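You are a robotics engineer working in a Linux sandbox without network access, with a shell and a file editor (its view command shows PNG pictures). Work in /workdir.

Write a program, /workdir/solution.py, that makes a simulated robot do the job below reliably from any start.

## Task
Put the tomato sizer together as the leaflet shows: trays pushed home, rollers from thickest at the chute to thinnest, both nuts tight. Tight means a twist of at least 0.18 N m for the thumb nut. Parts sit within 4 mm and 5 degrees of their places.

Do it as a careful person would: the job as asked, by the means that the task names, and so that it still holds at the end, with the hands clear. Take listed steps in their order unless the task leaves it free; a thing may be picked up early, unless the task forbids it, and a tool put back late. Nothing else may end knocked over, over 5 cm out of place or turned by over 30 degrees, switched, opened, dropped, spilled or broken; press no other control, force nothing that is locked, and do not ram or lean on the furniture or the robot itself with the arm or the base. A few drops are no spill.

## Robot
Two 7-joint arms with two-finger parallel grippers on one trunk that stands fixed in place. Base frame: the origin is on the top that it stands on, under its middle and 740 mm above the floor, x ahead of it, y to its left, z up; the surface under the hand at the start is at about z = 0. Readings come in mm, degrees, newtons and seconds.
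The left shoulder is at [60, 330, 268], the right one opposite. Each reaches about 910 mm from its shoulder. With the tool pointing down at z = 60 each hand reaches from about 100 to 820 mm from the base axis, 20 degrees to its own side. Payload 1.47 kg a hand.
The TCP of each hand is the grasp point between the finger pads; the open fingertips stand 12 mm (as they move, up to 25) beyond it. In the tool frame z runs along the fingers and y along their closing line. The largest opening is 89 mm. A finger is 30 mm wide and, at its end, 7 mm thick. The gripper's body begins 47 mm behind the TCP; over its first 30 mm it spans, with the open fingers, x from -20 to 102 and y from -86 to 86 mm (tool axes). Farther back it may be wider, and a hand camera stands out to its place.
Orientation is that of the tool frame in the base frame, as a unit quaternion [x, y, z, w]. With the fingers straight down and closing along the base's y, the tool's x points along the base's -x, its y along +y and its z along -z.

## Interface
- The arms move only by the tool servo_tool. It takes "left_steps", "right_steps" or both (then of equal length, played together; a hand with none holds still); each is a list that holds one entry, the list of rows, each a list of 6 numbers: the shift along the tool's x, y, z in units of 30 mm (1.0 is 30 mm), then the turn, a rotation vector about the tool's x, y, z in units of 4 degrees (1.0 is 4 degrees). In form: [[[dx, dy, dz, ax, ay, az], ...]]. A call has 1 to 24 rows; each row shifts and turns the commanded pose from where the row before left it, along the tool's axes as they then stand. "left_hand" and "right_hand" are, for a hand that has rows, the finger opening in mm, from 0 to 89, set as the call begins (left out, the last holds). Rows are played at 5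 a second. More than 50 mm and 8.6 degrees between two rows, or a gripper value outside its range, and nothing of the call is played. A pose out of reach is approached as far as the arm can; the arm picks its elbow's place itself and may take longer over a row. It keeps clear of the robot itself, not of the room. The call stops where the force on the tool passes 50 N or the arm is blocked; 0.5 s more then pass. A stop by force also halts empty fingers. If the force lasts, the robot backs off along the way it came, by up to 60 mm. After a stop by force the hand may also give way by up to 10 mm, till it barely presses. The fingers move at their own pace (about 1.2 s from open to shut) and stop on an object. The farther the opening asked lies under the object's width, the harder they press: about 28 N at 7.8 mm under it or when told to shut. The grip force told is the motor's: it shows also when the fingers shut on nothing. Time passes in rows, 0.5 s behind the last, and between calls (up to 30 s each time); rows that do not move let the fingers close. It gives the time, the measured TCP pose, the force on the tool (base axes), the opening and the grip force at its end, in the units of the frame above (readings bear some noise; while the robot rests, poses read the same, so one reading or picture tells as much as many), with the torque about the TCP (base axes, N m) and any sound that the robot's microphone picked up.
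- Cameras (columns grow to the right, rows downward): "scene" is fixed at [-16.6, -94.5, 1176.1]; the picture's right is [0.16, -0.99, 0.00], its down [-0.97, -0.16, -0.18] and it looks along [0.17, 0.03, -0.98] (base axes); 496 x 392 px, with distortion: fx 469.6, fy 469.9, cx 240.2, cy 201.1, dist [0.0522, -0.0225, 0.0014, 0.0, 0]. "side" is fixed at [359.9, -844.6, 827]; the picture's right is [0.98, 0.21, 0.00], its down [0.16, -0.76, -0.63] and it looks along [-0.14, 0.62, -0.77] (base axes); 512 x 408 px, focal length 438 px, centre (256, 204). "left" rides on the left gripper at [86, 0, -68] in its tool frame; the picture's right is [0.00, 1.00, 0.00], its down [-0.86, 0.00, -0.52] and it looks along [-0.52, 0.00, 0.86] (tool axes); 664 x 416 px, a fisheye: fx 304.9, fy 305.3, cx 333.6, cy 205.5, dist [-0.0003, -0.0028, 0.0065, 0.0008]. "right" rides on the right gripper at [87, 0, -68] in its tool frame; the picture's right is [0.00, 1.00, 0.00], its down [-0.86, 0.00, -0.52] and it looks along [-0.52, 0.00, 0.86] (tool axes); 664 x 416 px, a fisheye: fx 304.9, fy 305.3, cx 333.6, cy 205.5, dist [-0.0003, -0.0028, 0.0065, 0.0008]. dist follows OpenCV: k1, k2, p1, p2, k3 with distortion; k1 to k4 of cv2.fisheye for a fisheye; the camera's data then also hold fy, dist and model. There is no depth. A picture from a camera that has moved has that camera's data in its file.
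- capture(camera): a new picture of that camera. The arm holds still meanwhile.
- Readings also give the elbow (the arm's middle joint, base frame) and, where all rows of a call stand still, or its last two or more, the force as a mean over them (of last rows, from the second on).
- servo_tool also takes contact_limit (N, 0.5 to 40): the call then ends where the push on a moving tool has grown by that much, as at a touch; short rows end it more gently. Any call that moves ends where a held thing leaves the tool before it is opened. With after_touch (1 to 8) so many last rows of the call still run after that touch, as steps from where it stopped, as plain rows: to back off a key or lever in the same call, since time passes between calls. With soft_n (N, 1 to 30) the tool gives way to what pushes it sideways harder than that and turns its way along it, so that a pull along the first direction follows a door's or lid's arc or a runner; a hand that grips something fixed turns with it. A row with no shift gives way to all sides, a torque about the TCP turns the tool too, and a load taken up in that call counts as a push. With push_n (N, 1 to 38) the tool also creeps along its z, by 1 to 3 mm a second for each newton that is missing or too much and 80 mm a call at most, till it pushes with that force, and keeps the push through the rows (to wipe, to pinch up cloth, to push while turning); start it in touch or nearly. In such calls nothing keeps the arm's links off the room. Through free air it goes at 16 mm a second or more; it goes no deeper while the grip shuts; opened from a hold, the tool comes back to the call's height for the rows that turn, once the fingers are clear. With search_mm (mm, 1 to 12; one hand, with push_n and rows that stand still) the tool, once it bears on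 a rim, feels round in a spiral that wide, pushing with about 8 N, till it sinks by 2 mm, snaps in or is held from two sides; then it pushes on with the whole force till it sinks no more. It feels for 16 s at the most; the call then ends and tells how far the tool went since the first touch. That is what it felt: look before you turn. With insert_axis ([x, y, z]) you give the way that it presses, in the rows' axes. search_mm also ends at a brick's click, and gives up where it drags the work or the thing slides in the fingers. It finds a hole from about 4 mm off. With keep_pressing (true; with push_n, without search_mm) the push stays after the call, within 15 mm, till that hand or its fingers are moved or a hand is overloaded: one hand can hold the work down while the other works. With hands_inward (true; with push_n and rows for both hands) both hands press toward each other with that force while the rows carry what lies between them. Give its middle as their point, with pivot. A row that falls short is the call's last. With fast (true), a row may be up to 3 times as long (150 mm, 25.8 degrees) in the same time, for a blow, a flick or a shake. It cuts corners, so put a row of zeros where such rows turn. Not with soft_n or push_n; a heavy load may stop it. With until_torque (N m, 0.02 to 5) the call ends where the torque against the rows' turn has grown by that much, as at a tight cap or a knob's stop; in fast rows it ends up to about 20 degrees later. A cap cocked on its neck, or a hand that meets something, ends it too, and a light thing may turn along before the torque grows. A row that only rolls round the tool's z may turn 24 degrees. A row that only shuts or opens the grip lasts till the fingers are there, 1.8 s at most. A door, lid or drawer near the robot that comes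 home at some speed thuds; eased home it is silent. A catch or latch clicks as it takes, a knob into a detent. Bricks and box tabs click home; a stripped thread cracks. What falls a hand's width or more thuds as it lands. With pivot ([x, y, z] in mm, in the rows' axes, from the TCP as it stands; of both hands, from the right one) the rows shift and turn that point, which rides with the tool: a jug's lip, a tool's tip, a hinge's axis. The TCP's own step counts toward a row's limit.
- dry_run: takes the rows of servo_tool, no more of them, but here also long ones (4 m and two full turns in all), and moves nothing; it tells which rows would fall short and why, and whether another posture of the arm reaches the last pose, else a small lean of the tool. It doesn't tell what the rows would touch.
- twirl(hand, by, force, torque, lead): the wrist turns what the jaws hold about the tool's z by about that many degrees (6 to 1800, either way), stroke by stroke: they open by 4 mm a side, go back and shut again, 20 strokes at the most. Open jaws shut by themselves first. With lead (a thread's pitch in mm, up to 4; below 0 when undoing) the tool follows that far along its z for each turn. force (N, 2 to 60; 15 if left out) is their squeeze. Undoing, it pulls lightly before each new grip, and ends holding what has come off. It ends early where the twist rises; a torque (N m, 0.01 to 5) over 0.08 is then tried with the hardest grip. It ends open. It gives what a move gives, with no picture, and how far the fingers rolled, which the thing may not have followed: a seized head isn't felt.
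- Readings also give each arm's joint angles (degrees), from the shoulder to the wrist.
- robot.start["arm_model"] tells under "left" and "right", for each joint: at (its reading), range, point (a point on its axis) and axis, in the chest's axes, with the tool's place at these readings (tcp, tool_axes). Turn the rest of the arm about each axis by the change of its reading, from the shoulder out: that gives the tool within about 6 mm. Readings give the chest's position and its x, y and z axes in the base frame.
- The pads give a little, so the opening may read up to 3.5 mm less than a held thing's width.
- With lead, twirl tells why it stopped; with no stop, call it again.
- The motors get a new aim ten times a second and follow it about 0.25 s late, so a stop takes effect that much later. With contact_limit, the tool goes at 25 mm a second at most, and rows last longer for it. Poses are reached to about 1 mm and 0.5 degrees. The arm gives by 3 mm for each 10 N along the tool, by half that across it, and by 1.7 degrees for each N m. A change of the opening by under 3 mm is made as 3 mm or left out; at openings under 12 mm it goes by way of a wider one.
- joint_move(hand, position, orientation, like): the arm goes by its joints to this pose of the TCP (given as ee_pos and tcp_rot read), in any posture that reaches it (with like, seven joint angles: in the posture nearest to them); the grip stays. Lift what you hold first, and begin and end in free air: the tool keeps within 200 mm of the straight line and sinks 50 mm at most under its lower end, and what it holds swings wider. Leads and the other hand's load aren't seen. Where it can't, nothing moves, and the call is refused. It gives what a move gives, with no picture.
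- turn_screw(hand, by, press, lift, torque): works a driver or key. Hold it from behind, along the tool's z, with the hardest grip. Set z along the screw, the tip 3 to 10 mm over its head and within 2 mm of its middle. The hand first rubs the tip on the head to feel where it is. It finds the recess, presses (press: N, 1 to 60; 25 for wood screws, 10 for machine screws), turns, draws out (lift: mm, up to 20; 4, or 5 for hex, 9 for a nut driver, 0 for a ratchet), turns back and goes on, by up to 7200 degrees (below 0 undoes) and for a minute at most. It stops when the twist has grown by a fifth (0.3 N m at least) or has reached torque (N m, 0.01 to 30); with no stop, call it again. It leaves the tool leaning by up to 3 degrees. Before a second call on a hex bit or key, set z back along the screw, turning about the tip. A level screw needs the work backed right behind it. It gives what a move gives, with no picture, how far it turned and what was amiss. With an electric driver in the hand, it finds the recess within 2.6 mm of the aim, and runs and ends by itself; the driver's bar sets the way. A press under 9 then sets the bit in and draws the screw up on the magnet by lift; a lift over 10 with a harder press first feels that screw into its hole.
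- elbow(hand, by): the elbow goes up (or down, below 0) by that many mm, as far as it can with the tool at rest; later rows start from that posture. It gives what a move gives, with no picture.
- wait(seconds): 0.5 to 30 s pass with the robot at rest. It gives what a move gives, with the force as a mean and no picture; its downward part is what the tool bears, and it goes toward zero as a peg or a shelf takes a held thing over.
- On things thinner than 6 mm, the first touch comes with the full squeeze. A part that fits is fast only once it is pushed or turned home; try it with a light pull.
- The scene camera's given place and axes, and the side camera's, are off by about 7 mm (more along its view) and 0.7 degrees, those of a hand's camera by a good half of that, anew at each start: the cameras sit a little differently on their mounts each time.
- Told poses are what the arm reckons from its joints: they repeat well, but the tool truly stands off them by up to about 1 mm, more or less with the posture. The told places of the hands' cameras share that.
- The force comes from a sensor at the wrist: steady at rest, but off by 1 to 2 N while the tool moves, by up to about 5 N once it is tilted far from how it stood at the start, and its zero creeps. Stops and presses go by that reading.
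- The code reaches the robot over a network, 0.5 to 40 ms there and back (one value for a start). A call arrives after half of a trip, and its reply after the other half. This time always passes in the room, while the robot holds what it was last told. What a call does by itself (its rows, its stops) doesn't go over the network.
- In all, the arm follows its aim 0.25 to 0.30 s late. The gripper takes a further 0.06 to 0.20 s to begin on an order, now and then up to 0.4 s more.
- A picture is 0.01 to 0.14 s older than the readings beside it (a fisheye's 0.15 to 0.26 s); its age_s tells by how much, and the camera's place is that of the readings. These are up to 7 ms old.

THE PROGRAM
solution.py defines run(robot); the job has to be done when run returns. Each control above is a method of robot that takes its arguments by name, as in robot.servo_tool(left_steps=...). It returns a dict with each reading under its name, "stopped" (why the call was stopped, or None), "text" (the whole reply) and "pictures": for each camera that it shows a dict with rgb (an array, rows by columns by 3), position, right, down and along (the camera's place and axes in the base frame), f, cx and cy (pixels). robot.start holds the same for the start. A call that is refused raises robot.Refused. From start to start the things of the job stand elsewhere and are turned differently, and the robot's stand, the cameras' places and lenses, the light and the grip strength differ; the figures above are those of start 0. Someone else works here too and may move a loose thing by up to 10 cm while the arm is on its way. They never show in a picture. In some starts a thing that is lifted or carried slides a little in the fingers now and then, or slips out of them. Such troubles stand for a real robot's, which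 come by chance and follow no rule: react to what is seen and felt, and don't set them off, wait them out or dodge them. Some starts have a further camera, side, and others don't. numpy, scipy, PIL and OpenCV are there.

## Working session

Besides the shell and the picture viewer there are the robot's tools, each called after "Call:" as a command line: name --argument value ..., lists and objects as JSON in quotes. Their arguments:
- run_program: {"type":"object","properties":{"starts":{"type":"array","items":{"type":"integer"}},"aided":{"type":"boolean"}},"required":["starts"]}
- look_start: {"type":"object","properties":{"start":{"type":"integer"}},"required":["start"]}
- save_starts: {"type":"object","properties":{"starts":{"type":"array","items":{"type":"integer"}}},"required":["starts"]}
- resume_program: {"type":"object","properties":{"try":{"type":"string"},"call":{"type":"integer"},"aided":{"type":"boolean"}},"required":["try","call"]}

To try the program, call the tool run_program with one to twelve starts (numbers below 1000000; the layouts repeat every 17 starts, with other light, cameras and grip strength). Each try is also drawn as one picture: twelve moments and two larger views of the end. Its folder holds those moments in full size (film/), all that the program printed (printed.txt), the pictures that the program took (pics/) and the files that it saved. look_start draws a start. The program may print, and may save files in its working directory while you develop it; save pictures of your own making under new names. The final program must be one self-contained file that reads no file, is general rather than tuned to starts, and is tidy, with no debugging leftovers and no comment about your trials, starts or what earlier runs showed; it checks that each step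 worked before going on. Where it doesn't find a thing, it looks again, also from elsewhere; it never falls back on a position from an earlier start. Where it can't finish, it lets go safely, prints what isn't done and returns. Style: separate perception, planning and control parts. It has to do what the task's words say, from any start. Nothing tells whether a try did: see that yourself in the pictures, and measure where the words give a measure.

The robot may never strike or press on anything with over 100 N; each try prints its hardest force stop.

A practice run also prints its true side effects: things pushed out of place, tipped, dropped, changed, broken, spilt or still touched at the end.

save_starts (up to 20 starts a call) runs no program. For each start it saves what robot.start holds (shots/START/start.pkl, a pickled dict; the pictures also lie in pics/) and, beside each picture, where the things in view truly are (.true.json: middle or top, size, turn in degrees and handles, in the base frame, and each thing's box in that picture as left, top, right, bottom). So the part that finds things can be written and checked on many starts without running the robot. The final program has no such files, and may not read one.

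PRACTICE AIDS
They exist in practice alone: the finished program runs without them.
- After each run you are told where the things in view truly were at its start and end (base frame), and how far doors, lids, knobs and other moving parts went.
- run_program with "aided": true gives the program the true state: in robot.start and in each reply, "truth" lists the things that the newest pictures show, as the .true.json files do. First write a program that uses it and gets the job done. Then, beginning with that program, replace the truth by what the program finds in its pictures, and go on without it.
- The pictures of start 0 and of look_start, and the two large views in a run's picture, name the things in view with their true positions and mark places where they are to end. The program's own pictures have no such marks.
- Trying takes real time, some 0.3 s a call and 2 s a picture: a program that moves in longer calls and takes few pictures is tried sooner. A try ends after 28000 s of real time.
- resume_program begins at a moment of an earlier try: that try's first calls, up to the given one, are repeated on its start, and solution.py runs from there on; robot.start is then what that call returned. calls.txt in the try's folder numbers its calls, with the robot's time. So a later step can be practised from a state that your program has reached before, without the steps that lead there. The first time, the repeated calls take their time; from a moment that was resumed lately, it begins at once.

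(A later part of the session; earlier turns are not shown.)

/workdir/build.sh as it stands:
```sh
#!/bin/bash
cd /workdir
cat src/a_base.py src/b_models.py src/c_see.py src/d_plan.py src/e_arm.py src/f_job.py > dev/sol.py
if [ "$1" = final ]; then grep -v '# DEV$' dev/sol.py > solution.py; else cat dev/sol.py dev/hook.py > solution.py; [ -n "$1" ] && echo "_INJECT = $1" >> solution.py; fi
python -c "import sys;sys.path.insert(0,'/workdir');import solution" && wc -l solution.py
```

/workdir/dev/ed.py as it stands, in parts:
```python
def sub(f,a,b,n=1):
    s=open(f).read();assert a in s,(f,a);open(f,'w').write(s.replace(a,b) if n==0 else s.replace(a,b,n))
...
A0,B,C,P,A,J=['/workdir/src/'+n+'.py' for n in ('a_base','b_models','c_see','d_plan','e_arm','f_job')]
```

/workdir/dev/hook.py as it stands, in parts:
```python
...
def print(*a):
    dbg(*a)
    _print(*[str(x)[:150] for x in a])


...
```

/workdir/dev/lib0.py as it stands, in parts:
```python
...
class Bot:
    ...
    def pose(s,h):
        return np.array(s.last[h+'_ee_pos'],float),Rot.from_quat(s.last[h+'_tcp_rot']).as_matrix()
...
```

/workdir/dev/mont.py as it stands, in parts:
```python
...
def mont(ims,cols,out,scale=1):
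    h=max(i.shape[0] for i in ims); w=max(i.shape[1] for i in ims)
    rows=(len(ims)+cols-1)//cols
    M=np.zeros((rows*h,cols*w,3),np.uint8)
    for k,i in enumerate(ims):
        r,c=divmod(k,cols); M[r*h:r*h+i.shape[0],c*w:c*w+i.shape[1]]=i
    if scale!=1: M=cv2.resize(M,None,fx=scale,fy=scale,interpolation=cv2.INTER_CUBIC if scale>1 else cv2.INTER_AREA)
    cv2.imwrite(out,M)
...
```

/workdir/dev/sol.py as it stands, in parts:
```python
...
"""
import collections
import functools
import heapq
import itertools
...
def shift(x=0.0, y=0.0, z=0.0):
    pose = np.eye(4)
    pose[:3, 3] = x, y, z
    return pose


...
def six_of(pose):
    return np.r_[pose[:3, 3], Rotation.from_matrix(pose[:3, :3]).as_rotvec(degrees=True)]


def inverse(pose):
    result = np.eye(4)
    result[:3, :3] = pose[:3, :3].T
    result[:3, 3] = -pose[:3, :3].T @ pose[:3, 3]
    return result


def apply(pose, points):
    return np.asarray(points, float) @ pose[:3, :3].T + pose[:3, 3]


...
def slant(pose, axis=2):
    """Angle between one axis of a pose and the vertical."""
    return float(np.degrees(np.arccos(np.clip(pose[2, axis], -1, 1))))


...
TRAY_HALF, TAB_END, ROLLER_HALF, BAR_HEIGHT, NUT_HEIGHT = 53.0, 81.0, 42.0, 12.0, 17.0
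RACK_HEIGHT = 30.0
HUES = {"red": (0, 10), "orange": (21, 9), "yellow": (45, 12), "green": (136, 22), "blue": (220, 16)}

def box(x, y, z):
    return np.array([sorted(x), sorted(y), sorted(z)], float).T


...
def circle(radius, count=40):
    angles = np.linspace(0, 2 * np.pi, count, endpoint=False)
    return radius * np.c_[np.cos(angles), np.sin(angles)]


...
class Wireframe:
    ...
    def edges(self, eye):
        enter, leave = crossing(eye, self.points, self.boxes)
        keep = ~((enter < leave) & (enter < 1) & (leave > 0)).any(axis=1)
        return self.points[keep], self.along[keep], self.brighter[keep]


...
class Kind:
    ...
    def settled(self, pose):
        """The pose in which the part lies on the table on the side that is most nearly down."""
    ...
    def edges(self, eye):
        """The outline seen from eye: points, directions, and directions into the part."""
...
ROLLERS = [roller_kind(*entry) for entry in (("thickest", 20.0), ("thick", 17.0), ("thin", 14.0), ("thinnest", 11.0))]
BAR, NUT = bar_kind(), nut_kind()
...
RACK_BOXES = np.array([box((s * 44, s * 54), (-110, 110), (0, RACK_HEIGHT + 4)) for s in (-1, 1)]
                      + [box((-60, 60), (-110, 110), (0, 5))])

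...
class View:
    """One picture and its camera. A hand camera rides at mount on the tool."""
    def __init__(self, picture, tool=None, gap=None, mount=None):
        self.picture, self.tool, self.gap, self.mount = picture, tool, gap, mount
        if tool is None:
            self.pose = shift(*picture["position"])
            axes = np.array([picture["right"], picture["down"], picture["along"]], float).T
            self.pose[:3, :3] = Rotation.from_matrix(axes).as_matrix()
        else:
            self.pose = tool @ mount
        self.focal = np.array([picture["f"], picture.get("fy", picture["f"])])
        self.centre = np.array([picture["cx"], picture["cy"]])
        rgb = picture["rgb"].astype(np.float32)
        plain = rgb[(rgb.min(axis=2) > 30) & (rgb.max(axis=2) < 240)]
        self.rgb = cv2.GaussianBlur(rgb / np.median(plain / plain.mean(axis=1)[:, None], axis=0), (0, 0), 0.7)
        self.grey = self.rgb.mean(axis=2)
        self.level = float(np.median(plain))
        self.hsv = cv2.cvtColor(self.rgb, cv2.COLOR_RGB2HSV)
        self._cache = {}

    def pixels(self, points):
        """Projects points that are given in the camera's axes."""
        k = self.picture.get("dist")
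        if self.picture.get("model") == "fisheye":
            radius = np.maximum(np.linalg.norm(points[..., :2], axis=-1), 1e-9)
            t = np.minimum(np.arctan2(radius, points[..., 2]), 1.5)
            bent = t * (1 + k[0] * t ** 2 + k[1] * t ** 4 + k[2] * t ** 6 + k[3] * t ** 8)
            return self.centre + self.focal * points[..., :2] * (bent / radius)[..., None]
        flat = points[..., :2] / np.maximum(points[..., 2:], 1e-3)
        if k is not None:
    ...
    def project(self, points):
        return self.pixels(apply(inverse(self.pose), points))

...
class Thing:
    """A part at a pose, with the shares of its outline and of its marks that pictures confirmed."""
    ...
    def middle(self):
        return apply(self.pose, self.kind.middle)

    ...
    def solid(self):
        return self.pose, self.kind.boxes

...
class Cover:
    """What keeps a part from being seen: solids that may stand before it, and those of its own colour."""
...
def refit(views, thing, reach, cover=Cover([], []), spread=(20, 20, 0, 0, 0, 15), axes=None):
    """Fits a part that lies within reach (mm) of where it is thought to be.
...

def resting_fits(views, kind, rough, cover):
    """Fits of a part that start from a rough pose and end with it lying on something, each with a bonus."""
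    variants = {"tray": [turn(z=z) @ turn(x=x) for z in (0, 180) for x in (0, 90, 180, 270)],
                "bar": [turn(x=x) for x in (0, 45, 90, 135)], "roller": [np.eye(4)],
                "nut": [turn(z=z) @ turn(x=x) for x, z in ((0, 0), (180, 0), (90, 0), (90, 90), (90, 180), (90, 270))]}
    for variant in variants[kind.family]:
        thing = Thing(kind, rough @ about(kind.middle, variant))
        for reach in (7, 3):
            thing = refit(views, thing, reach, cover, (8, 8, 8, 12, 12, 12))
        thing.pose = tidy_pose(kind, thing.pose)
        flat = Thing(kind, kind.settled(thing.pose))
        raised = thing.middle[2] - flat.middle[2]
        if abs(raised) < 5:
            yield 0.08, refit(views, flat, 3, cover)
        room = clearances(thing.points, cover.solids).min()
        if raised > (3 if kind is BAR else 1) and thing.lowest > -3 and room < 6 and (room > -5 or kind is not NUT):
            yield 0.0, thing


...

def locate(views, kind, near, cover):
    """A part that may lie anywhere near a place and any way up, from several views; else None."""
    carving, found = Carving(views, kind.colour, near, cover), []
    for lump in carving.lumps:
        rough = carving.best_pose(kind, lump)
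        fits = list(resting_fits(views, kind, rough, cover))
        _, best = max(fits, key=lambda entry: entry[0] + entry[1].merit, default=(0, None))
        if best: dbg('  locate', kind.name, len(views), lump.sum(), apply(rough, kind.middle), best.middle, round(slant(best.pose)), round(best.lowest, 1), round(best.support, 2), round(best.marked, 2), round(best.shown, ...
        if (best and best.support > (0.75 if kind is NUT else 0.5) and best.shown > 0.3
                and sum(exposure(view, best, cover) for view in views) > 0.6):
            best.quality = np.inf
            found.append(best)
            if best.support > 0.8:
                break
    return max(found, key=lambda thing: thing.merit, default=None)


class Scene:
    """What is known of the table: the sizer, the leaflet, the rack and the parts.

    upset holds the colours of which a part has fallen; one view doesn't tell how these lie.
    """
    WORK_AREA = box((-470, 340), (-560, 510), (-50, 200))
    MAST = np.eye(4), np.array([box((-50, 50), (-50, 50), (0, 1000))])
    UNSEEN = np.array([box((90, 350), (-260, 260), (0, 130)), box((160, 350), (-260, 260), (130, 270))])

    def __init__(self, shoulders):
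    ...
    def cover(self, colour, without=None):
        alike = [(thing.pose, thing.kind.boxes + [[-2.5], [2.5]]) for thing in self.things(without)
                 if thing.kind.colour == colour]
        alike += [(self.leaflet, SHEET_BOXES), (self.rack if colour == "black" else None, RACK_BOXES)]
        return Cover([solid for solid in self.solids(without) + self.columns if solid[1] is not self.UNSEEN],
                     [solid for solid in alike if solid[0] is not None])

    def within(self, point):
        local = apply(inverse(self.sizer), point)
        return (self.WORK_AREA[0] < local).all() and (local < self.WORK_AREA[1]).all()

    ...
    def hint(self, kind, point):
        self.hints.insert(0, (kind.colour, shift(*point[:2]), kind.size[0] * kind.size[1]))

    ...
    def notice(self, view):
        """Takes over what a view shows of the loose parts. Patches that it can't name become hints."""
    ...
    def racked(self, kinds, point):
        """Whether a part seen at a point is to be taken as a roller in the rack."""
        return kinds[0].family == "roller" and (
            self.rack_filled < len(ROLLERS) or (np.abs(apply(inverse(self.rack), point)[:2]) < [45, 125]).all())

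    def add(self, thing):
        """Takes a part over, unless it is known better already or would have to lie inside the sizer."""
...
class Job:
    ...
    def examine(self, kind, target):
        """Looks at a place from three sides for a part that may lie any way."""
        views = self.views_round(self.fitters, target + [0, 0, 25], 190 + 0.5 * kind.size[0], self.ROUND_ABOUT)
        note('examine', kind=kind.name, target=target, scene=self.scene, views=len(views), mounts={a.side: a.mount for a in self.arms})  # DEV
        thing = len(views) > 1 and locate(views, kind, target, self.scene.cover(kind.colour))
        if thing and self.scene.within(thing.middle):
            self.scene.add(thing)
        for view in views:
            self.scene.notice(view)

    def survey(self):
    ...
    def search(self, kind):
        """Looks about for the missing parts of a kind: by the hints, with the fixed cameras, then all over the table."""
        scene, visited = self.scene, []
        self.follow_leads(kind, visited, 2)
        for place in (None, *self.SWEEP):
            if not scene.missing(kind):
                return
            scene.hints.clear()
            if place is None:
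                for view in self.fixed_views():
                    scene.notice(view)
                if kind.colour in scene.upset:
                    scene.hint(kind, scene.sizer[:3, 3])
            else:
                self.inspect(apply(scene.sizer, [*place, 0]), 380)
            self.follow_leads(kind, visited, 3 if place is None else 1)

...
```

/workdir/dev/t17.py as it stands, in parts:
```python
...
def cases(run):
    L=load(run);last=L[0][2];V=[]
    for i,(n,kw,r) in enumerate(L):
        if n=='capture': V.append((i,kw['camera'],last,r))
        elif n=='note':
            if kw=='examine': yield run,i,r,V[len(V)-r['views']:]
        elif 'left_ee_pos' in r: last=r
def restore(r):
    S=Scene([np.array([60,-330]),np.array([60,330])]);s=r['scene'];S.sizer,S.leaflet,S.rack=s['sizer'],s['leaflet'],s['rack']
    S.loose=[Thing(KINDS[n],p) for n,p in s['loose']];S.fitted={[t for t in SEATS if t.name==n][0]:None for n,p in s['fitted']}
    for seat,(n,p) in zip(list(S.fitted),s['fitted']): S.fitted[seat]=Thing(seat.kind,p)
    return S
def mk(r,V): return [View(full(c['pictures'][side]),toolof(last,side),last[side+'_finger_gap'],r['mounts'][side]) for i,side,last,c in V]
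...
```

```bash
cd /workdir/dev && cat t29.py t21.py fake.py | head -90; grep -n "lead\|locate\|Trying\|Giving\|LOST" ../runs/030_start12/dbg.txt | tail -30 | cut -c1-220
```

```text
# zoomed pictures that show a base point best: RUN first x y z
from h import *
ims=[]
for a in sys.argv[1:]:
    run,first,*p=a.split(':');p=np.array(p,float);C=[]
    for i,c,last,make,_,truth in shots(run):
        if i>int(first) and c in('left','right'):
            eye=(toolof(last,c)@HAND_CAMERA);q=apply(inverse(eye),p)
            if q[2]>0.85*np.linalg.norm(q) and all(np.linalg.norm(eye[:3,3]-e)>60 for _,_,_,e in C): C.append((np.linalg.norm(q),i,make,eye[:3,3]))
    for d,i,make,_ in sorted(C,key=lambda c:c[0])[:4]:
        v=make();w=int(60*v.scale(p));im=np.ascontiguousarray(bgr(v));c=v.project(p[None])[0].astype(int)
        im=cv2.copyMakeBorder(im,w,w,w,w,0)[c[1]:c[1]+2*w,c[0]:c[0]+2*w];im=cv2.resize(im,(280,280),interpolation=cv2.INTER_CUBIC);im=np.clip(255*(im/255.)**.6,0,255).astype(np.uint8)
        cv2.putText(im,f'{run[4:]} {i}',(5,270),0,.5,(0,255,255),1);ims.append(im)
mont(ims,4,'/workdir/v/m1.png')
# confirm pictures with mask and hue statistics
from fake import *
ims=[]
for a in sys.argv[1:]:
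    run,n,col=a.split(':');v=pic(run,int(n));im=bgr(v);m=v.mask(col)
    b=im.copy();b[m>.5]=(255,0,255);ims+=[np.ascontiguousarray(im[::-1,::-1]),np.ascontiguousarray(b[::-1,::-1])]
    h,s,val=cv2.split(v.hsv);k=(abs(wrap(h-HUES[col][0]))<25)&(s>.25)
    print(a,'hue',np.percentile(h[k],[2,10,50,90,98]).round(),'sat',np.percentile(s[k],[2,10,50,90]).round(2),'level',v.level)
mont(ims,2,'/workdir/v/m1.png')
from h import *
import sol
sol.dbg=lambda *a:print(*a)
sol.note=lambda *a,**k:None
class FakeRobot:
    class Refused(Exception): pass
    def __init__(s,start): s.start=start
def scene_of(run,skip=()):
    L=load(run);start=L[0][2];job=Job(FakeRobot(start));S=job.scene
    F=[r['sizer'] for n,kw,r in L if n=='note' and 'sizer' in r][0];S.sizer=F
    for a in job.arms: a.sizer=F
    T={}
    for n,kw,r in L[:62]:
        for t in (r.get('truth') or []) if n!='note' else []: T.setdefault((t['name'],tuple(np.round(np.array(t['centre'])/20))),t)
    trays=list(TRAYS)
    for t in T.values():
        c=np.array(t['centre'],float);n=t['name']
        if 'tray' in n and trays: S.loose.append(Thing(trays.pop(0),shift(*c[:2])@turn(z=t['yaw']+90)@shift(14)))
        elif n=='roller rack': S.rack=shift(*c[:2])@turn(z=t['yaw']+90);S.rack_filled=4
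        elif 'roller' in n and n in KINDS: S.loose.append(Thing(KINDS[n],shift(*c)@turn(z=t['yaw']+90)))
        elif n in KINDS: S.loose.append(Thing(KINDS[n],shift(*c[:2])@turn(z=t['yaw'])))
        elif n=='leaflet' and S.leaflet is None: S.leaflet=shift(*c[:2])@turn(z=t['yaw']+90)@shift(-96)@SHEET
    return job
def fit_up_to(job,k):
    S=job.scene
    for seat in SEATS[:k]:
        S.forget(S.known(seat.kind)[0]);S.fitted[seat]=Thing(seat.kind,S.sizer@seat.home)
def show(plan):
    g=plan.grasp
    return (plan.arm.side,'seat' if plan.seat else 'aside','grasp slant',round(slant(g.tool@DOWN)),'w',g.width,g.opening,'-> slant',round(slant(plan.way[-1])),'tool',round(slant(plan.tools()[-1]@DOWN)),'fall',round(Thing(g.thing.kind,plan.way[-1]).lowest,1),'at',plan.way[-1][:2,3].round().tolist(),'settles',round(slant(g.thing.kind.settled(plan.way[-1]))))
323:lead thumb nut [ 125.2 -346.     0. ] #2065
325:lead thumb nut [ 399.7 -454.9    0. ] #2093
326:lead thumb nut [ 480.9 -350.4    0. ] #2108
327:  locate thumb nut 3 406 [ 431.9 -335.1   74.7] [ 435.  -337.7   80. ] 72 66.1 0.43 0.37 1.0 [0.43, 0.42, 0.4] [(0.58, 72), (0.53, 126), (0.44, 119), (0.44, 55)] #2123
328:  locate thumb nut 3 99 [ 361.6 -402.9   67.1] [ 365.7 -402.2   71.4] 121 55.4 0.41 0.15 1.0 [0.56, 0.33, 0.62] [(0.47, 121)] #2123
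329:  locate thumb nut 3 49 [ 362.3 -345.7   61.4] [ 366.8 -350.5   52.2] 101 37.3 0.37 0.5 1.0 [0.48, 0.6, 0.29] [(0.57, 101)] #2123
330:lead thumb nut [ 428.6 -263.2    0. ] #2123
331:  locate thumb nut 3 96 [ 430.  -357.3   14.2] [ 423.3 -361.3   24.9] 82 11.1 0.44 0.38 1.0 [0.21, 0.53, 0.57] [(0.59, 82), (0.55, 0), (0.54, 111), (0.39, 40)] #2138
332:  locate thumb nut 3 75 [ 390.3 -343.1   65.1] [ 383.6 -356.7   46.9] 16 36.8 0.46 0.47 1.0 [0.15, 0.0, 0.52] [(0.64, 16), (0.38, 90), (0.25, 172)] #2138
333:lead thumb nut [ 330.7 -489.2    0. ] #2142
334:lead thumb nut [ 321.  -986.7    0. ] #2161
335:lead thumb nut [ 418.7 -986.4    0. ] #2180
336:lead thumb nut [-61.1 -88.6   0. ] #2191
337:lead thumb nut [ 297.9 -114.9    0. ] #2199
338:  locate thumb nut 3 86 [391.8  56.4  50.8] [400.5  57.9  43.6] 97 29.1 0.29 0.45 1.0 [1.0, 1.0, 1.0] [(0.47, 97), (0.45, 133), (0.45, 107)] #2213
339:lead thumb nut [ 474.3 -481.5    0. ] #2229
340:  locate thumb nut 3 176 [ 364.9 -513.1   70.1] [ 372.6 -514.    73.7] 97 59.3 0.32 0.15 1.0 [1.0, 1.0, 0.96] [(0.38, 97), (0.37, 73), (0.32, 152), (0.32, 32)] #2244
341:  locate thumb nut 3 75 [ 357.9 -455.8   64.5] [ 363.1 -456.2   62.7] 104 47.6 0.37 0.24 1.0 [0.68, 0.69, 0.55] [(0.47, 104), (0.45, 84), (0.44, 68), (0.43, 52)] #2244
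342:  locate thumb nut 3 46 [ 359.4 -557.8   23.5] [ 365.1 -557.9   27.1] 59 13.7 0.12 0.55 1.0 [0.35, 0.15, 0.53] [(0.34, 59)] #2244
343:  locate thumb nut 3 26 [ 357.6 -396.6   61.8] [ 373.7 -397.2   51.5] 99 36.8 0.38 0.55 1.0 [0.27, 0.78, 0.04] [(0.6, 99), (0.6, 77)] #2244
344:lead thumb nut [ 324.2 -387.7    0. ] #2249
345:  locate thumb nut 3 183 [ 375.4 -332.9   68.5] [ 375.8 -337.9   78.1] 103 63.0 0.31 0.3 1.0 [0.5, 0.64, 0.58] [(0.43, 103), (0.4, 82), (0.38, 176), (0.36, 12)] #2266
346:  locate thumb nut 3 92 [ 439.1 -397.7   54.4] [ 430.6 -398.    61.7] 74 47.7 0.36 0.2 1.0 [0.3, 0.51, 0.42] [(0.44, 74), (0.36, 147)] #2266
347:  locate thumb nut 3 72 [ 326.2 -405.2   12.9] [ 329.1 -412.4    8.5] 0 -0.0 0.3 0.06 1.0 [0.58, 0.33, 0.54] [(0.4, 47), (0.4, 0), (0.38, 90), (0.32, 43)] #2266
348:lead thumb nut [ 344.6 -176.5    0. ] #2270
349:  locate thumb nut 3 78 [ 361.  -321.6   21.1] [ 364.1 -332.2   13.5] 90 0.0 0.63 0.48 1.0 [0.65, 0.89, 0.0] [(0.9, 90), (0.81, 90), (0.69, 90), (0.54, 73)] #2285
350:  locate thumb nut 3 50 [ 324.7 -348.9   38.6] [ 324.6 -362.9   38. ] 75 24.0 0.43 0.68 1.0 [1.0, 1.0, 0.42] [(0.7, 75), (0.59, 91), (0.54, 118), (0.51, 91)] #2285
351:lead thumb nut [ 353.8 -579.5    0. ] #2290
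352:  locate thumb nut 3 330 [ 432.3 -550.3   18.3] [ 437.  -551.6    8.5] 180 -0.0 0.34 0.38 1.0 [0.29, 0.0, 0.27] [(0.57, 180), (0.49, 90), (0.43, 41), (0.41, 107)] #2306
353:Giving up: the thumb nut is nowhere to be seen. #2311
```

```bash
cd /workdir/dev && python t29.py 030_start12:1050:212:-132:14; grep -n "#10[3-9][0-9]\|#11[0-5][0-9]" ../runs/030_start12/dbg.txt | cut -c1-200 | head -20; sed -n 1,60p h.py
```

```text
186:  untwist right [-72.9 -29.   -1.6 128.9  -0.8  80.1   0.9] None #1032
187:lead thumb nut [ 399.7 -454.9    0. ] #1034
188:lead thumb nut [ 215.6 -130.2    0. ] #1049
189:  locate thumb nut 3 766 [ 82.6 -60.8 124.3] [ 62.4 -65.3 110.3] 119 94.4 0.43 0.25 0.51 [1.0, 1.0, 1.0] [(0.53, 119)] #1064
190:lead thumb nut [ 457.5 -404.2    0. ] #1064
191:  locate thumb nut 3 375 [ 386.6 -337.7   86.4] [ 390.7 -339.9   84.8] 81 70.9 0.42 0.21 1.0 [0.83, 1.0, 0.75] [(0.51, 81), (0.4, 98), (0.25, 34)] #1079
192:  locate thumb nut 3 66 [ 357.1 -399.5   62.3] [ 363.5 -399.2   67.3] 80 53.4 0.26 0.22 1.0 [0.58, 0.44, 0.44] [(0.35, 80), (0.31, 83)] #1079
193:lead thumb nut [ 331.  -489.2    0. ] #1083
194:  locate thumb nut 3 40 [ 335.6 -415.7   10.7] [ 335.5 -426.5   13.5] 90 -0.0 0.38 0.5 1.0 [0.46, 0.17, 0.36] [(0.65, 90), (0.38, 90), (0.36, 101)] #1098
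195:lead thumb nut [ 376.8 -546.2    0. ] #1102
196:  locate thumb nut 3 309 [ 430.3 -546.9   15.4] [ 433.7 -551.     8.5] 180 -0.0 0.41 0.4 1.0 [0.4, 0.0, 0.4] [(0.65, 180), (0.63, 90), (0.48, 90), (0.44, 38)] #1117
197:  locate thumb nut 3 64 [ 437.9 -440.8   58.2] [ 433.5 -437.1   51.3] 130 35.6 0.72 0.5 1.0 [0.34, 0.35, 0.11] [(0.93, 130), (0.39, 53)] #1117
198:lead thumb nut [ 422.2 -985.3    0. ] #1121
199:lead thumb nut [ 23.5 -22.1   0. ] #1132
200:lead thumb nut [ 297.3 -113.7    0. ] #1138
201:  locate thumb nut 3 98 [394.8  57.5  48.4] [400.6  58.4  43.3] 97 28.9 0.36 0.5 1.0 [1.0, 1.0, 1.0] [(0.56, 97), (0.42, 138), (0.35, 32)] #1152
202:lead thumb nut [ -69.7 -165.4    0. ] #1157
from t import *
KINDS={k.name:k for k in TRAYS+ROLLERS+[BAR,NUT]}
def load(run):
    r=glob.glob(f'/workdir/runs/{run}');return pickle.load(open(r[0]+'/log.pkl','rb'))
def shots(run):
    L=load(run);last=L[0][2];mounts={}
    for n,kw,r in L:
        if n=='note' and 'mount' in r: mounts[r['side']]=r['mount']
    for i,(n,kw,r) in enumerate(L):
        if n=='capture':
            c=kw['camera']
            def make(c=c,r=r,last=last,i=i):
                p=full(r['pictures'][c]);v=View(p,toolof(last,c),last[c+'_finger_gap'],mounts.get(c,HAND_CAMERA)) if c in('left','right') else View(p)
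                v.side=c;v.truth=r.get('truth');v.n=i;return v
            nxt=L[i+1] if i+1<len(L) else (None,None,None)
            yield i,c,last,make,(nxt[1],nxt[2]) if nxt[0]=='note' else (None,None),r.get('truth')
        elif n!='note' and 'left_ee_pos' in r: last=r
def pic(run,n):
    c=[s for s in shots(run) if s[0]<=n];return c[-1][3]()
def calls(run,a,b):
    L=load(run)
    for i in range(a,min(b,len(L))):
        n,kw,r=L[i]
        if n in('note','capture'): print(i,n,kw);continue
        h='left' if any(k.startswith('left') for k in kw) or kw.get('hand')=='left' else 'right'
        o={k:v for k,v in kw.items() if 'steps' not in k};ex=[l[:260] for l in r.get('text','').split('\n') if not l.startswith(('time','left_','right_','chest','left joints','right joints'))]
        print(i,n,len(kw.get(h+'_steps',[[]])[0]),o,*([r['time'],r[h+'_ee_pos'],r[h+'_contact_force'],r[h+'_finger_gap'],np.round(r[h+'_joint angles']).astype(int)] if 'time' in r and n!='dry_run' else []),ex)
if __name__=='__main__':
    if sys.argv[1]=='calls': calls(sys.argv[2],int(sys.argv[3]),int(sys.argv[4]))
    if sys.argv[1]=='pics':
        ims=[]
        for a in sys.argv[2:]:
            if '_' in a: run=a;continue
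            v=pic(run,int(a));im=np.ascontiguousarray(bgr(v)[::-1,::-1] if v.tool is not None else bgr(v));cv2.putText(im,f'{run} {v.n}',(5,400),0,.6,(0,255,255),2);ims.append(im)
        mont(ims,3 if len(ims)>4 else 2,'v/m1.png',.8 if len(ims)>4 else 1)
    if sys.argv[1]=='crops':
        ims=[];w=int(sys.argv[2])
        for a in sys.argv[3:]:
            if '_' in a: run=a;continue
            v=pic(run,int(a));im=bgr(v);c=v.project(apply(v.tool,[0,0,17 if v.gap<60 else 85])[None])[0].astype(int)
            im=cv2.copyMakeBorder(im,w,w,w,w,0)[c[1]:c[1]+2*w,c[0]:c[0]+2*w][::-1,::-1];im=cv2.resize(im,(300,300),interpolation=cv2.INTER_CUBIC);cv2.putText(im,f'{run[4:]} {v.n}',(5,290),0,.5,(0,255,255),1);ims.append(im)
        mont(ims,6,'v/m1.png')
```

View /workdir/v/m1.png

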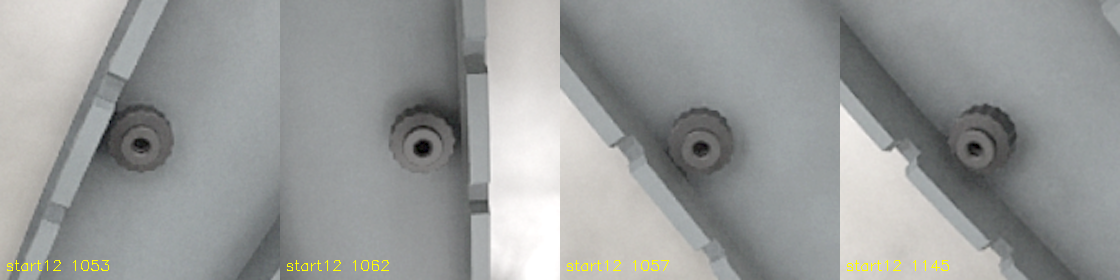

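```bash
cd /workdir/dev && cat > t31.py <<'EOF'
from t17 import *
def bleached(v,lo=0.05,hi=0.10,s=1.5):
    soft=cv2.GaussianBlur(v.rgb,(0,0),s)
    share=np.clip(((soft[...,2]-soft[...,0])/(soft.max(axis=2)+1)-lo)/(hi-lo),0,1)[...,None]
    rgb=v.rgb*(1-share)+v.level*share
    return View({**v.picture,'rgb':rgb},v.tool,v.gap,v.mount)
if __name__=='__main__':
  ims=[]
  for run,i,r,V in cases('030_start12'):
    if i in (1064,1152):
        S=restore(r);views=mk(r,V);B=[bleached(v) for v in views]
        c=S.cover('black');c.alike=[a for a in c.alike if a[1] is not RACK_BOXES]
        t0=time.time();t=locate(B,NUT,r['target'],c);print(i,t and (t.middle,slant(t.pose),t.support,t.lowest),time.time()-t0)
        for b in B:
            im=np.clip(b.rgb,0,255).astype(np.uint8)[...,::-1].copy()
            if t:
                e=apply(t.pose,NUT.edges(apply(inverse(t.pose),b.pose[:3,3]))[0])
                for p in b.project(e): cv2.circle(im,tuple(p.round().astype(int)),1,(0,0,255),-1)
            ims.append(im)
  mont(ims,3,'/workdir/v/m1.png',.8)
EOF
python t31.py
```

```text
Traceback (most recent call last):
  File "/workdir/dev/t31.py", line 20, in <module>
    mont(ims,3,'/workdir/v/m1.png',.8)
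    ~~~~^^^^^^^^^^^^^^^^^^^^^^^^^^^^^^
  File "/workdir/dev/mont.py", line 3, in mont
    h=max(i.shape[0] for i in ims); w=max(i.shape[1] for i in ims)
ValueError: max() iterable argument is empty
```

View /workdir/v/m1.png

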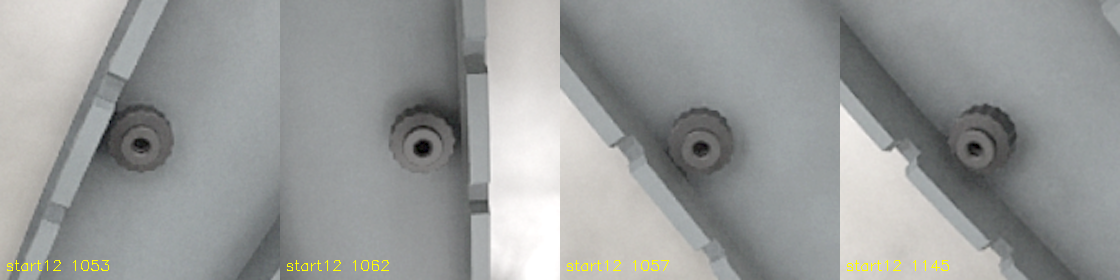

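```bash
cd /workdir/dev && sed -i 's/if i in (1064,1152)/if i in (1063,1151)/' t31.py && python t31.py
```

```text
  locate thumb nut 3 1203 [ 57.23 -27.    29.87] [ 60.34 -29.99  32.68] 74 18.7 0.18 0.08 1.0 [0.73, 0.85, 0.82] [(0.21, 74)]
  locate thumb nut 3 141 [ 212.53 -136.1    14.61] [ 211.39 -132.31    8.5 ] 0 -0.0 0.54 0.32 1.0 [0.75, 0.94, 0.94] [(0.75, 0), (0.71, 90), (0.58, 90), (0.46, 90)]
1063 None 5.535130977630615
  locate thumb nut 3 116 [ 211.86 -136.02   11.85] [ 208.66 -133.35   13.5 ] 90 0.0 0.48 0.45 1.0 [0.81, 0.8, 0.8] [(0.74, 90), (0.73, 90), (0.68, 0), (0.65, 90)]
1151 None 5.224519491195679
```

View /workdir/v/m1.png

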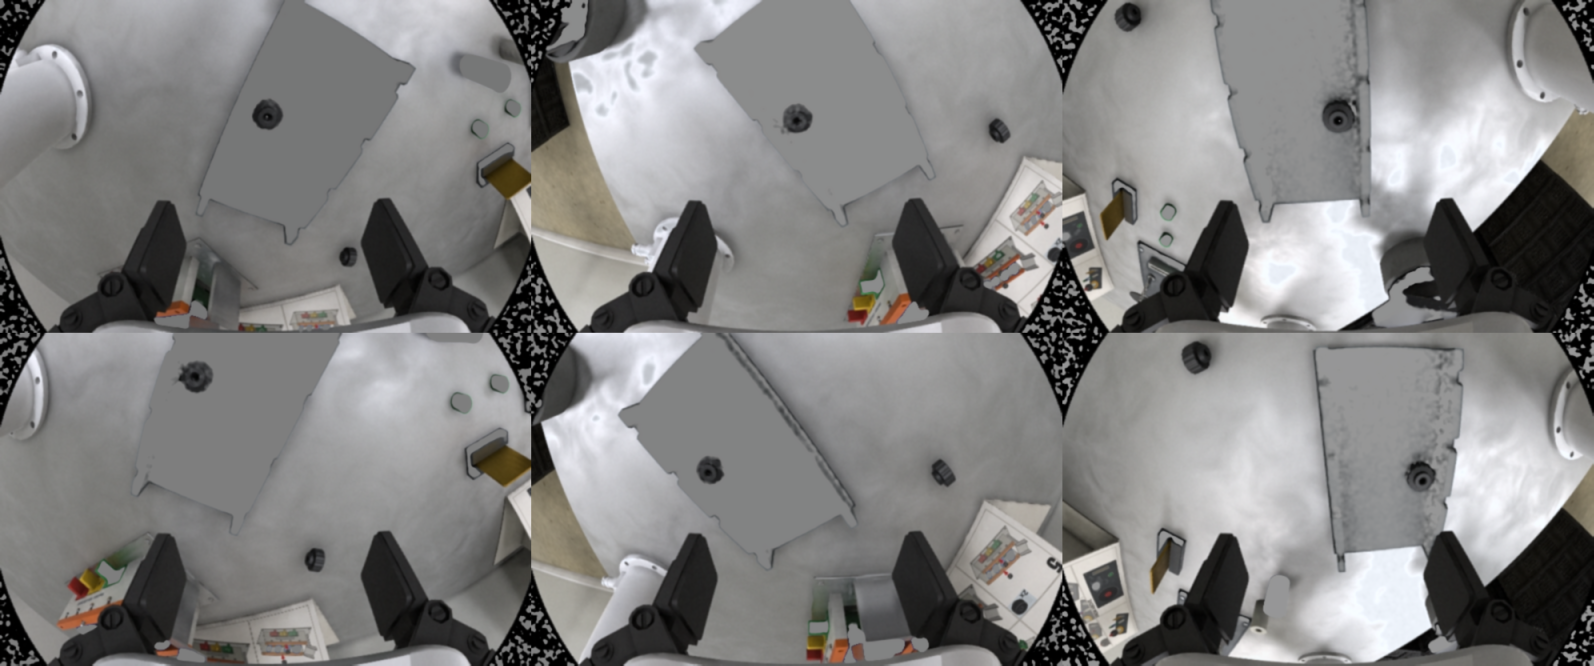

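```bash
cd /workdir/dev && cat > t32.py <<'EOF'
from t17 import *
def mul(v,k,s):
    soft=cv2.GaussianBlur(v.rgb,(0,0),s)
    b=np.clip((soft[...,2]-soft[...,0])/(soft.max(axis=2)+1)-0.03,0,0.2)[...,None]
    raw=v.picture['rgb'].astype(np.float32)
    w=View(v.picture,v.tool,v.gap,v.mount)
    w.rgb=np.minimum(v.rgb*np.exp(k*b),np.maximum(v.rgb,v.level)).astype(np.float32);w.grey=w.rgb.mean(axis=2);w.hsv=cv2.cvtColor(w.rgb,cv2.COLOR_RGB2HSV)
    return w
for run,i,r,V in cases('030_start12'):
    if i in (1063,1151):
        S=restore(r);views=mk(r,V)
        c=S.cover('black');c.alike=[a for a in c.alike if a[1] is not RACK_BOXES]
        print(i,six_of(S.rack),[t for v in V[:1] for t in v[3]['truth'] if 'rack' in t['name']][:1])
        for k,s in ((0,1),(4,.7),(8,.7),(8,1.2),(12,1.2),(12,2)):
            B=[mul(v,k,s) for v in views];o=[]
            for side in (1,0):
                t=Thing(NUT,shift(212,-133,5)@NUT.sides[side]);t=refit(B,refit(B,t,4,c),3,c);o.append((t.middle.round(1).tolist(),round(t.support,2),round(t.marked,2)))
            print(k,s,o)
EOF
python t32.py
```

```text
1063 [ 242.7  -122.72    0.      0.      0.     34.78] [{'name': 'roller rack', 'centre': [243.0, -123.0, 17.0], 'size': [220.0, 120.0, 34.0], 'yaw': -55.0, 'tilt': 0, 'foot_top_z': [0.0, 34.0]}]
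0 1 [([211.7, -132.3, 13.5], np.float64(0.71), np.float64(0.75)), ([211.4, -131.7, 13.5], np.float64(0.35), np.float64(0.8))]
4 0.7 [([211.7, -132.3, 13.5], np.float64(0.74), np.float64(0.75)), ([211.4, -131.7, 13.5], np.float64(0.38), np.float64(0.78))]
8 0.7 [([211.6, -132.5, 13.5], np.float64(0.74), np.float64(0.75)), ([211.6, -132.1, 13.5], np.float64(0.41), np.float64(0.88))]
8 1.2 [([211.6, -132.5, 13.5], np.float64(0.77), np.float64(0.73)), ([211.5, -132.1, 13.5], np.float64(0.38), np.float64(0.88))]
12 1.2 [([211.6, -132.6, 13.5], np.float64(0.69), np.float64(0.73)), ([211.6, -132.4, 13.5], np.float64(0.41), np.float64(0.75))]
12 2 [([211.6, -132.6, 13.5], np.float64(0.68), np.float64(0.73)), ([211.6, -132.3, 13.5], np.float64(0.36), np.float64(0.75))]
1151 [ 242.7  -122.72    0.      0.      0.     34.78] [{'name': 'roller rack', 'centre': [243.0, -123.0, 17.0], 'size': [220.0, 120.0, 34.0], 'yaw': -55.0, 'tilt': 0, 'foot_top_z': [0.0, 34.0]}]
0 1 [([211.5, -132.1, 13.5], np.float64(0.49), np.float64(0.85)), ([211.9, -131.7, 13.5], np.float64(0.32), np.float64(0.72))]
4 0.7 [([211.6, -132.2, 13.5], np.float64(0.6), np.float64(0.75)), ([212.0, -131.7, 13.5], np.float64(0.47), np.float64(0.65))]
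8 0.7 [([211.5, -132.4, 13.5], np.float64(0.67), np.float64(0.72)), ([211.8, -131.9, 13.5], np.float64(0.49), np.float64(0.78))]
8 1.2 [([211.5, -132.4, 13.5], np.float64(0.62), np.float64(0.72)), ([211.8, -131.9, 13.5], np.float64(0.51), np.float64(0.8))]
12 1.2 [([211.4, -132.6, 13.5], np.float64(0.66), np.float64(0.72)), ([211.7, -132.2, 13.5], np.float64(0.51), np.float64(0.8))]
12 2 [([211.4, -132.6, 13.5], np.float64(0.64), np.float64(0.72)), ([211.6, -132.1, 13.5], np.float64(0.49), np.float64(0.85))]
```

```bash
cd /workdir/dev && cat ed.py && cat > e21.py <<'EOF'
from ed import *
sub(A0,'import collections\n','import collections\nimport copy\n')
sub(B,'RACK_HEIGHT = 30.0\n','RACK_HEIGHT, RACK_FLOOR = 30.0, 5.0\n')
sub(B,'+ [box((-60, 60), (-110, 110), (0, 5))])','+ [box((-60, 60), (-110, 110), (0, RACK_FLOOR))])')
sub(C,'''        self.rgb = cv2.GaussianBlur(rgb / np.median(plain / plain.mean(axis=1)[:, None], axis=0), (0, 0), 0.7)
        self.grey = self.rgb.mean(axis=2)
        self.level = float(np.median(plain))
        self.hsv = cv2.cvtColor(self.rgb, cv2.COLOR_RGB2HSV)
        self._cache = {}
''','''        self.level = float(np.median(plain))
        self.take(cv2.GaussianBlur(rgb / np.median(plain / plain.mean(axis=1)[:, None], axis=0), (0, 0), 0.7))

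    def take(self, rgb):
        self.rgb, self.grey, self.hsv, self._cache = rgb, rgb.mean(axis=2), cv2.cvtColor(rgb, cv2.COLOR_RGB2HSV), {}

    def bleached(self):
        """A copy with all that is bluish brightened, so that a black part stands out on the dark rack."""
        view, soft = copy.copy(self), cv2.GaussianBlur(self.rgb, (0, 0), 1.2)
        blueness = (soft[..., 2:] - soft[..., :1]) / (soft.max(axis=2, keepdims=True) + 1)
        view.take(np.minimum(self.rgb * np.exp(14 * (blueness - 0.04).clip(0, 0.2)), np.maximum(self.rgb, self.level)))
        return view
''')
sub(C,'''def resting_fits(views, kind, rough, cover):''','''def resting_fits(views, kind, rough, cover, floor):''')
sub(C,'flat = Thing(kind, kind.settled(thing.pose))','flat = Thing(kind, shift(z=floor) @ kind.settled(thing.pose))')
sub(C,'def locate(views, kind, near, cover):','def locate(views, kind, near, cover, floor=0.0):')
sub(C,'list(resting_fits(views, kind, rough, cover))','list(resting_fits(views, kind, rough, cover, floor))')
sub(C,'best.support > (0.75 if kind is NUT else 0.5)','best.support > (0.75 if kind is NUT and not floor else 0.5)')
sub(C,'''class Scene:
''','''def in_rack(rack, point):
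    return rack is not None and (np.abs(apply(inverse(rack), point)[:2]) < [45, 125]).all()


def locate_nut_in_rack(views, rack, cover):
    """A nut that has fallen on the rack's floor, which is nearly as dark; else None."""
    cover = Cover(cover.solids, [solid for solid in cover.alike if solid[1] is not RACK_BOXES])
    nut = locate([view.bleached() for view in views], NUT, rack[:3, 3], cover, RACK_FLOOR)
    return nut if nut and in_rack(rack, nut.middle) else None


class Scene:
''')
sub(C,'''        return kinds[0].family == "roller" and (
            self.rack_filled < len(ROLLERS) or (np.abs(apply(inverse(self.rack), point)[:2]) < [45, 125]).all())
''','''        return kinds[0].family == "roller" and (self.rack_filled < len(ROLLERS) or in_rack(self.rack, point))
''')
sub(J,'''        thing = len(views) > 1 and locate(views, kind, target, self.scene.cover(kind.colour))
        if thing and self.scene.within(thing.middle):
            self.scene.add(thing)
        for view in views:
            self.scene.notice(view)
''','''        scene, cover = self.scene, self.scene.cover(kind.colour)
        thing = len(views) > 1 and locate(views, kind, target, cover)
        if len(views) > 1 and not thing and kind is NUT and in_rack(scene.rack, target):
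            thing = locate_nut_in_rack(views, scene.rack, cover)
        if thing and scene.within(thing.middle):
            scene.add(thing)
        for view in views:
            scene.notice(view)
''')
sub(J,'''                if kind.colour in scene.upset:
                    scene.hint(kind, scene.sizer[:3, 3])
''','''                for fixture in (scene.rack, scene.sizer) if kind.colour in scene.upset else ():
                    if fixture is not None:
                        scene.hint(kind, fixture[:3, 3])
''')
EOF
python e21.py && cd .. && ./build.sh && cd dev && cat > t31.py <<'EOF'
from t17 import *
def two(c):
    run,i,r,V=c;out=[];sol.dbg=lambda *a:out.append(' '.join(map(str,a)))
    S=restore(r);views=mk(r,V)
    t=locate_nut_in_rack(views,S.rack,S.cover('black'))
    return f"{run} {i} {r['target']} -> {t and (t.middle,round(slant(t.pose)),round(t.support,2))}\n"+'\n'.join(out)
if __name__=='__main__':
    np.set_printoptions(precision=1)
    C=[c for a in sys.argv[1:] for r in sorted(glob.glob('/workdir/runs/'+a)) for c in cases(r.split('/')[-1]) if c[2]['kind']=='thumb nut' and len(c[3])>1 and c[2]['scene']['rack'] is not None and np.linalg.norm(c[2]['scene']['rack'][:2,3]-c[2]['target'][:2])<130]
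    for o in mp.Pool(2).imap(two,C): print(o)
EOF
python t31.py '030_*' '029_*' '028_*' | cut -c1-220
```

```text
def sub(f,a,b,n=1):
    s=open(f).read();assert a in s,(f,a);open(f,'w').write(s.replace(a,b) if n==0 else s.replace(a,b,n))
def between(f,a,b,new):
    s=open(f).read();i=s.index(a);j=s.index(b,i) if b else len(s);open(f,'w').write(s[:i]+new+s[j:])
A0,B,C,P,A,J=['/workdir/src/'+n+'.py' for n in ('a_base','b_models','c_see','d_plan','e_arm','f_job')]
2387 solution.py
030_start12 712 [ 339.7 -172.7    0. ] -> None
  locate thumb nut 3 147 [ 214.4 -137.6   12.9] [ 212.6 -132.5   13.5] 0 5.0 0.37 0.68 1.0 [1.0, 1.0, 1.0] [(0.72, 0), (0.6, 90), (0.48, 90)]
  locate thumb nut 3 94 [ 386.  -273.2  106.6] [ 377.7 -264.4  107.1] 29 96.3 0.48 0.42 1.0 [0.78, 0.91, 0.9] [(0.64, 29), (0.51, 103), (0.51, 64), (0.3, 73)]
030_start12 1063 [ 215.6 -130.2    0. ] -> (array([ 211.6, -132.5,   13.5]), 180, np.float64(0.71))
  locate thumb nut 3 155 [ 210.  -134.1   14.6] [ 211.6 -132.5   13.5] 180 5.0 0.71 0.75 1.0 [0.75, 0.96, 0.88] [(1.09, 180), (1.05, 180), (0.79, 0), (0.78, 146)]
030_start12 1151 [ 297.3 -113.7    0. ] -> (array([ 211.4, -132.6,   13.5]), 180, np.float64(0.64))
  locate thumb nut 3 144 [ 209.5 -136.9   15. ] [ 211.4 -132.6   13.5] 180 5.0 0.64 0.73 1.0 [0.92, 0.92, 0.92] [(1.02, 180), (0.98, 180), (0.94, 0), (0.79, 176)]
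030_start12 1244 [ 343.2 -177.3    0. ] -> (array([ 211.8, -132.6,   13.5]), 180, np.float64(0.7))
  locate thumb nut 3 168 [ 214.4 -135.5   14.7] [ 211.8 -132.6   13.5] 180 5.0 0.7 0.82 1.0 [0.96, 0.96, 0.95] [(1.11, 180), (0.74, 0), (0.73, 90)]
030_start12 1432 [ 290.3 -104.2    0. ] -> (array([ 211.6, -132.5,   13.5]), 180, np.float64(0.75))
  locate thumb nut 3 130 [ 211.5 -137.2   12.9] [ 211.6 -132.5   13.5] 180 5.0 0.75 0.65 1.0 [0.96, 0.96, 0.96] [(1.09, 180), (0.82, 0), (0.41, 90)]
030_start12 1505 [ 339.  -172.7    0. ] -> (array([ 215.2, -135.6,   18.5]), 90, np.float64(0.61))
  locate thumb nut 3 183 [ 391.  -277.4   98.9] [ 392.5 -272.9  100.1] 98 85.5 0.42 0.52 1.0 [0.62, 0.85, 0.77] [(0.63, 98), (0.3, 129)]
  locate thumb nut 3 176 [ 214.2 -137.8   13.8] [ 215.2 -135.6   18.5] 90 5.0 0.61 0.28 1.0 [1.0, 1.0, 1.0] [(0.8, 90), (0.72, 0), (0.42, 90)]
030_start12 1623 [ 215.3 -127.2    0. ] -> (array([ 211.4, -132.5,   13.5]), 180, np.float64(0.77))
  locate thumb nut 3 996 [ 71.5 -28.   45.4] [ 70.5 -22.   47. ] 27 36.2 0.23 0.0 1.0 [1.0, 1.0, 1.0] [(0.23, 27)]
  locate thumb nut 3 167 [ 210.  -133.9   13.2] [ 211.4 -132.5   13.5] 180 5.0 0.77 0.7 1.0 [0.77, 0.94, 0.94] [(1.13, 180), (1.07, 180), (0.86, 153), (0.86, 0)]
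030_start12 1747 [ 337.6 -171.     0. ] -> (array([ 213.9, -132.4,   13.5]), 0, np.float64(0.59))
  locate thumb nut 3 177 [ 214.2 -137.2   14.3] [ 213.9 -132.4   13.5] 0 5.0 0.59 0.22 1.0 [1.0, 1.0, 1.0] [(0.76, 0), (0.71, 90), (0.67, 90), (0.54, 90)]
  locate thumb nut 3 50 [ 386.9 -279.5  104.2] [ 381.7 -268.4  114.5] 83 100.6 0.37 0.29 1.0 [0.56, 1.0, 1.0] [(0.49, 83)]
030_start12 1925 [ 294.7 -109.4    0. ] -> (array([ 211.3, -132.5,   13.5]), 180, np.float64(0.73))
  locate thumb nut 3 159 [ 210.6 -133.6   13.5] [ 211.3 -132.5   13.5] 180 5.0 0.73 0.63 1.0 [0.94, 0.94, 0.94] [(1.07, 180), (1.06, 180), (0.85, 0), (0.84, 0)]
030_start12 2212 [ 297.9 -114.9    0. ] -> (array([ 211.7, -132.7,   13.5]), 180, np.float64(0.7))
  locate thumb nut 3 169 [ 210.8 -134.7   14.4] [ 211.7 -132.7   13.5] 180 5.0 0.7 0.75 1.0 [0.94, 0.94, 0.94] [(1.08, 180), (0.85, 0), (0.84, 0), (0.61, 90)]
030_start12 2284 [ 344.6 -176.5    0. ] -> (array([ 211.4, -132.1,   13.5]), 180, np.float64(0.62))
  locate thumb nut 3 187 [ 213.3 -135.5   15. ] [ 211.4 -132.1   13.5] 180 5.0 0.62 0.85 1.0 [0.98, 0.98, 0.98] [(1.04, 180), (0.83, 0), (0.68, 90), (0.52, 90)]
  locate thumb nut 3 39 [ 384.7 -277.3  105. ] [ 375.1 -266.9  105.8] 31 94.9 0.48 0.45 1.0 [0.82, 0.82, 0.79] [(0.66, 31), (0.57, 145), (0.48, 81), (0.47, 94)]
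030_start3 824 [337.3 226.2   0. ] -> None
  locate thumb nut 3 28 [120.6 295.5   9.3] [108.8 295.1  13.5] 180 5.0 0.47 0.5 1.0 [0.29, 0.33, 0.38] [(0.75, 180), (0.47, 0)]
030_start3 1093 [338.3 224.4   0. ] -> None
  locate thumb nut 3 57 [122.4 297.1   9.2] [114.9 293.7  18.5] 90 5.0 0.32 0.08 1.0 [0.4, 0.26, 0.42] [(0.43, 90), (0.38, 180)]
030_start3 1650 [225.   75.5   0. ] -> None
  locate thumb nut 3 305 [74.8 19.3 59.3] [67.8 17.7 57.3] 47 45.0 0.32 0.12 1.0 [1.0, 1.0, 1.0] [(0.37, 47), (0.35, 103)]
  locate thumb nut 3 31 [385.9  13.   88.3] [380.5  23.3  93.7] 93 79.7 0.2 0.6 1.0 [0.34, 0.63, 0.52] [(0.44, 93), (0.42, 178), (0.28, 81), (0.26, 6)]
029_start3 489 [225.3  74.    0. ] -> None
  locate thumb nut 3 106 [252.8 246.6  42.2] [249.1 243.5  47.7] 125 31.8 0.36 0.48 1.0 [1.0, 1.0, 1.0] [(0.55, 125), (0.41, 64)]
  locate thumb nut 3 85 [229.3  79.6   8.2] [222.7  80.5  13.5] 180 5.0 0.23 0.5 1.0 [0.88, 0.71, 0.83] [(0.51, 180)]
029_start8 452 [399.6 319.6   0. ] -> None
  locate thumb nut 3 82 [510.  353.3  19.1] [517.4 351.7  13.5] 0 5.0 0.57 0.08 1.0 [1.0, 1.0, 1.0] [(0.68, 0), (0.67, 180), (0.63, 90), (0.56, 90)]
  locate thumb nut 3 55 [392.1 308.2   9.9] [386.  319.3  18.5] 90 5.0 0.55 0.33 1.0 [0.6, 0.47, 0.55] [(0.76, 90), (0.25, 180)]
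  locate thumb nut 3 50 [298.  232.3  22.7] [291.7 230.   18.5] 90 5.0 0.58 0.3 1.0 [0.69, 0.53, 0.56] [(0.78, 90), (0.71, 60), (0.57, 126), (0.49, 37)]
029_start8 640 [399.6 319.6   0. ] -> None
  locate thumb nut 3 129 [398.2 245.2  11.1] [390.7 249.7  18.5] 90 5.0 0.15 0.32 1.0 [0.5, 0.71, 0.62] [(0.35, 90), (0.33, 111), (0.27, 180), (0.25, 90)]
  locate thumb nut 3 33 [361.  152.7  66. ] [359.6 132.   50.1] 86 36.4 0.59 0.0 1.0 [0.78, 1.0, 0.4] [(0.59, 86), (0.48, 86), (0.46, 81), (0.45, 80)]
028_start0 1118 [398.1 294.4   0. ] -> None
  locate thumb nut 3 200 [395.  295.   10.7] [396.  293.6  13.5] 180 5.0 0.53 0.43 1.0 [1.0, 1.0, 1.0] [(0.79, 180)]
  locate thumb nut 3 45 [131.7 310.4  10.1] [141.4 311.7  13.5] 180 5.0 0.23 0.25 1.0 [1.0, 1.0, 1.0] [(0.41, 180), (0.24, 0)]
```

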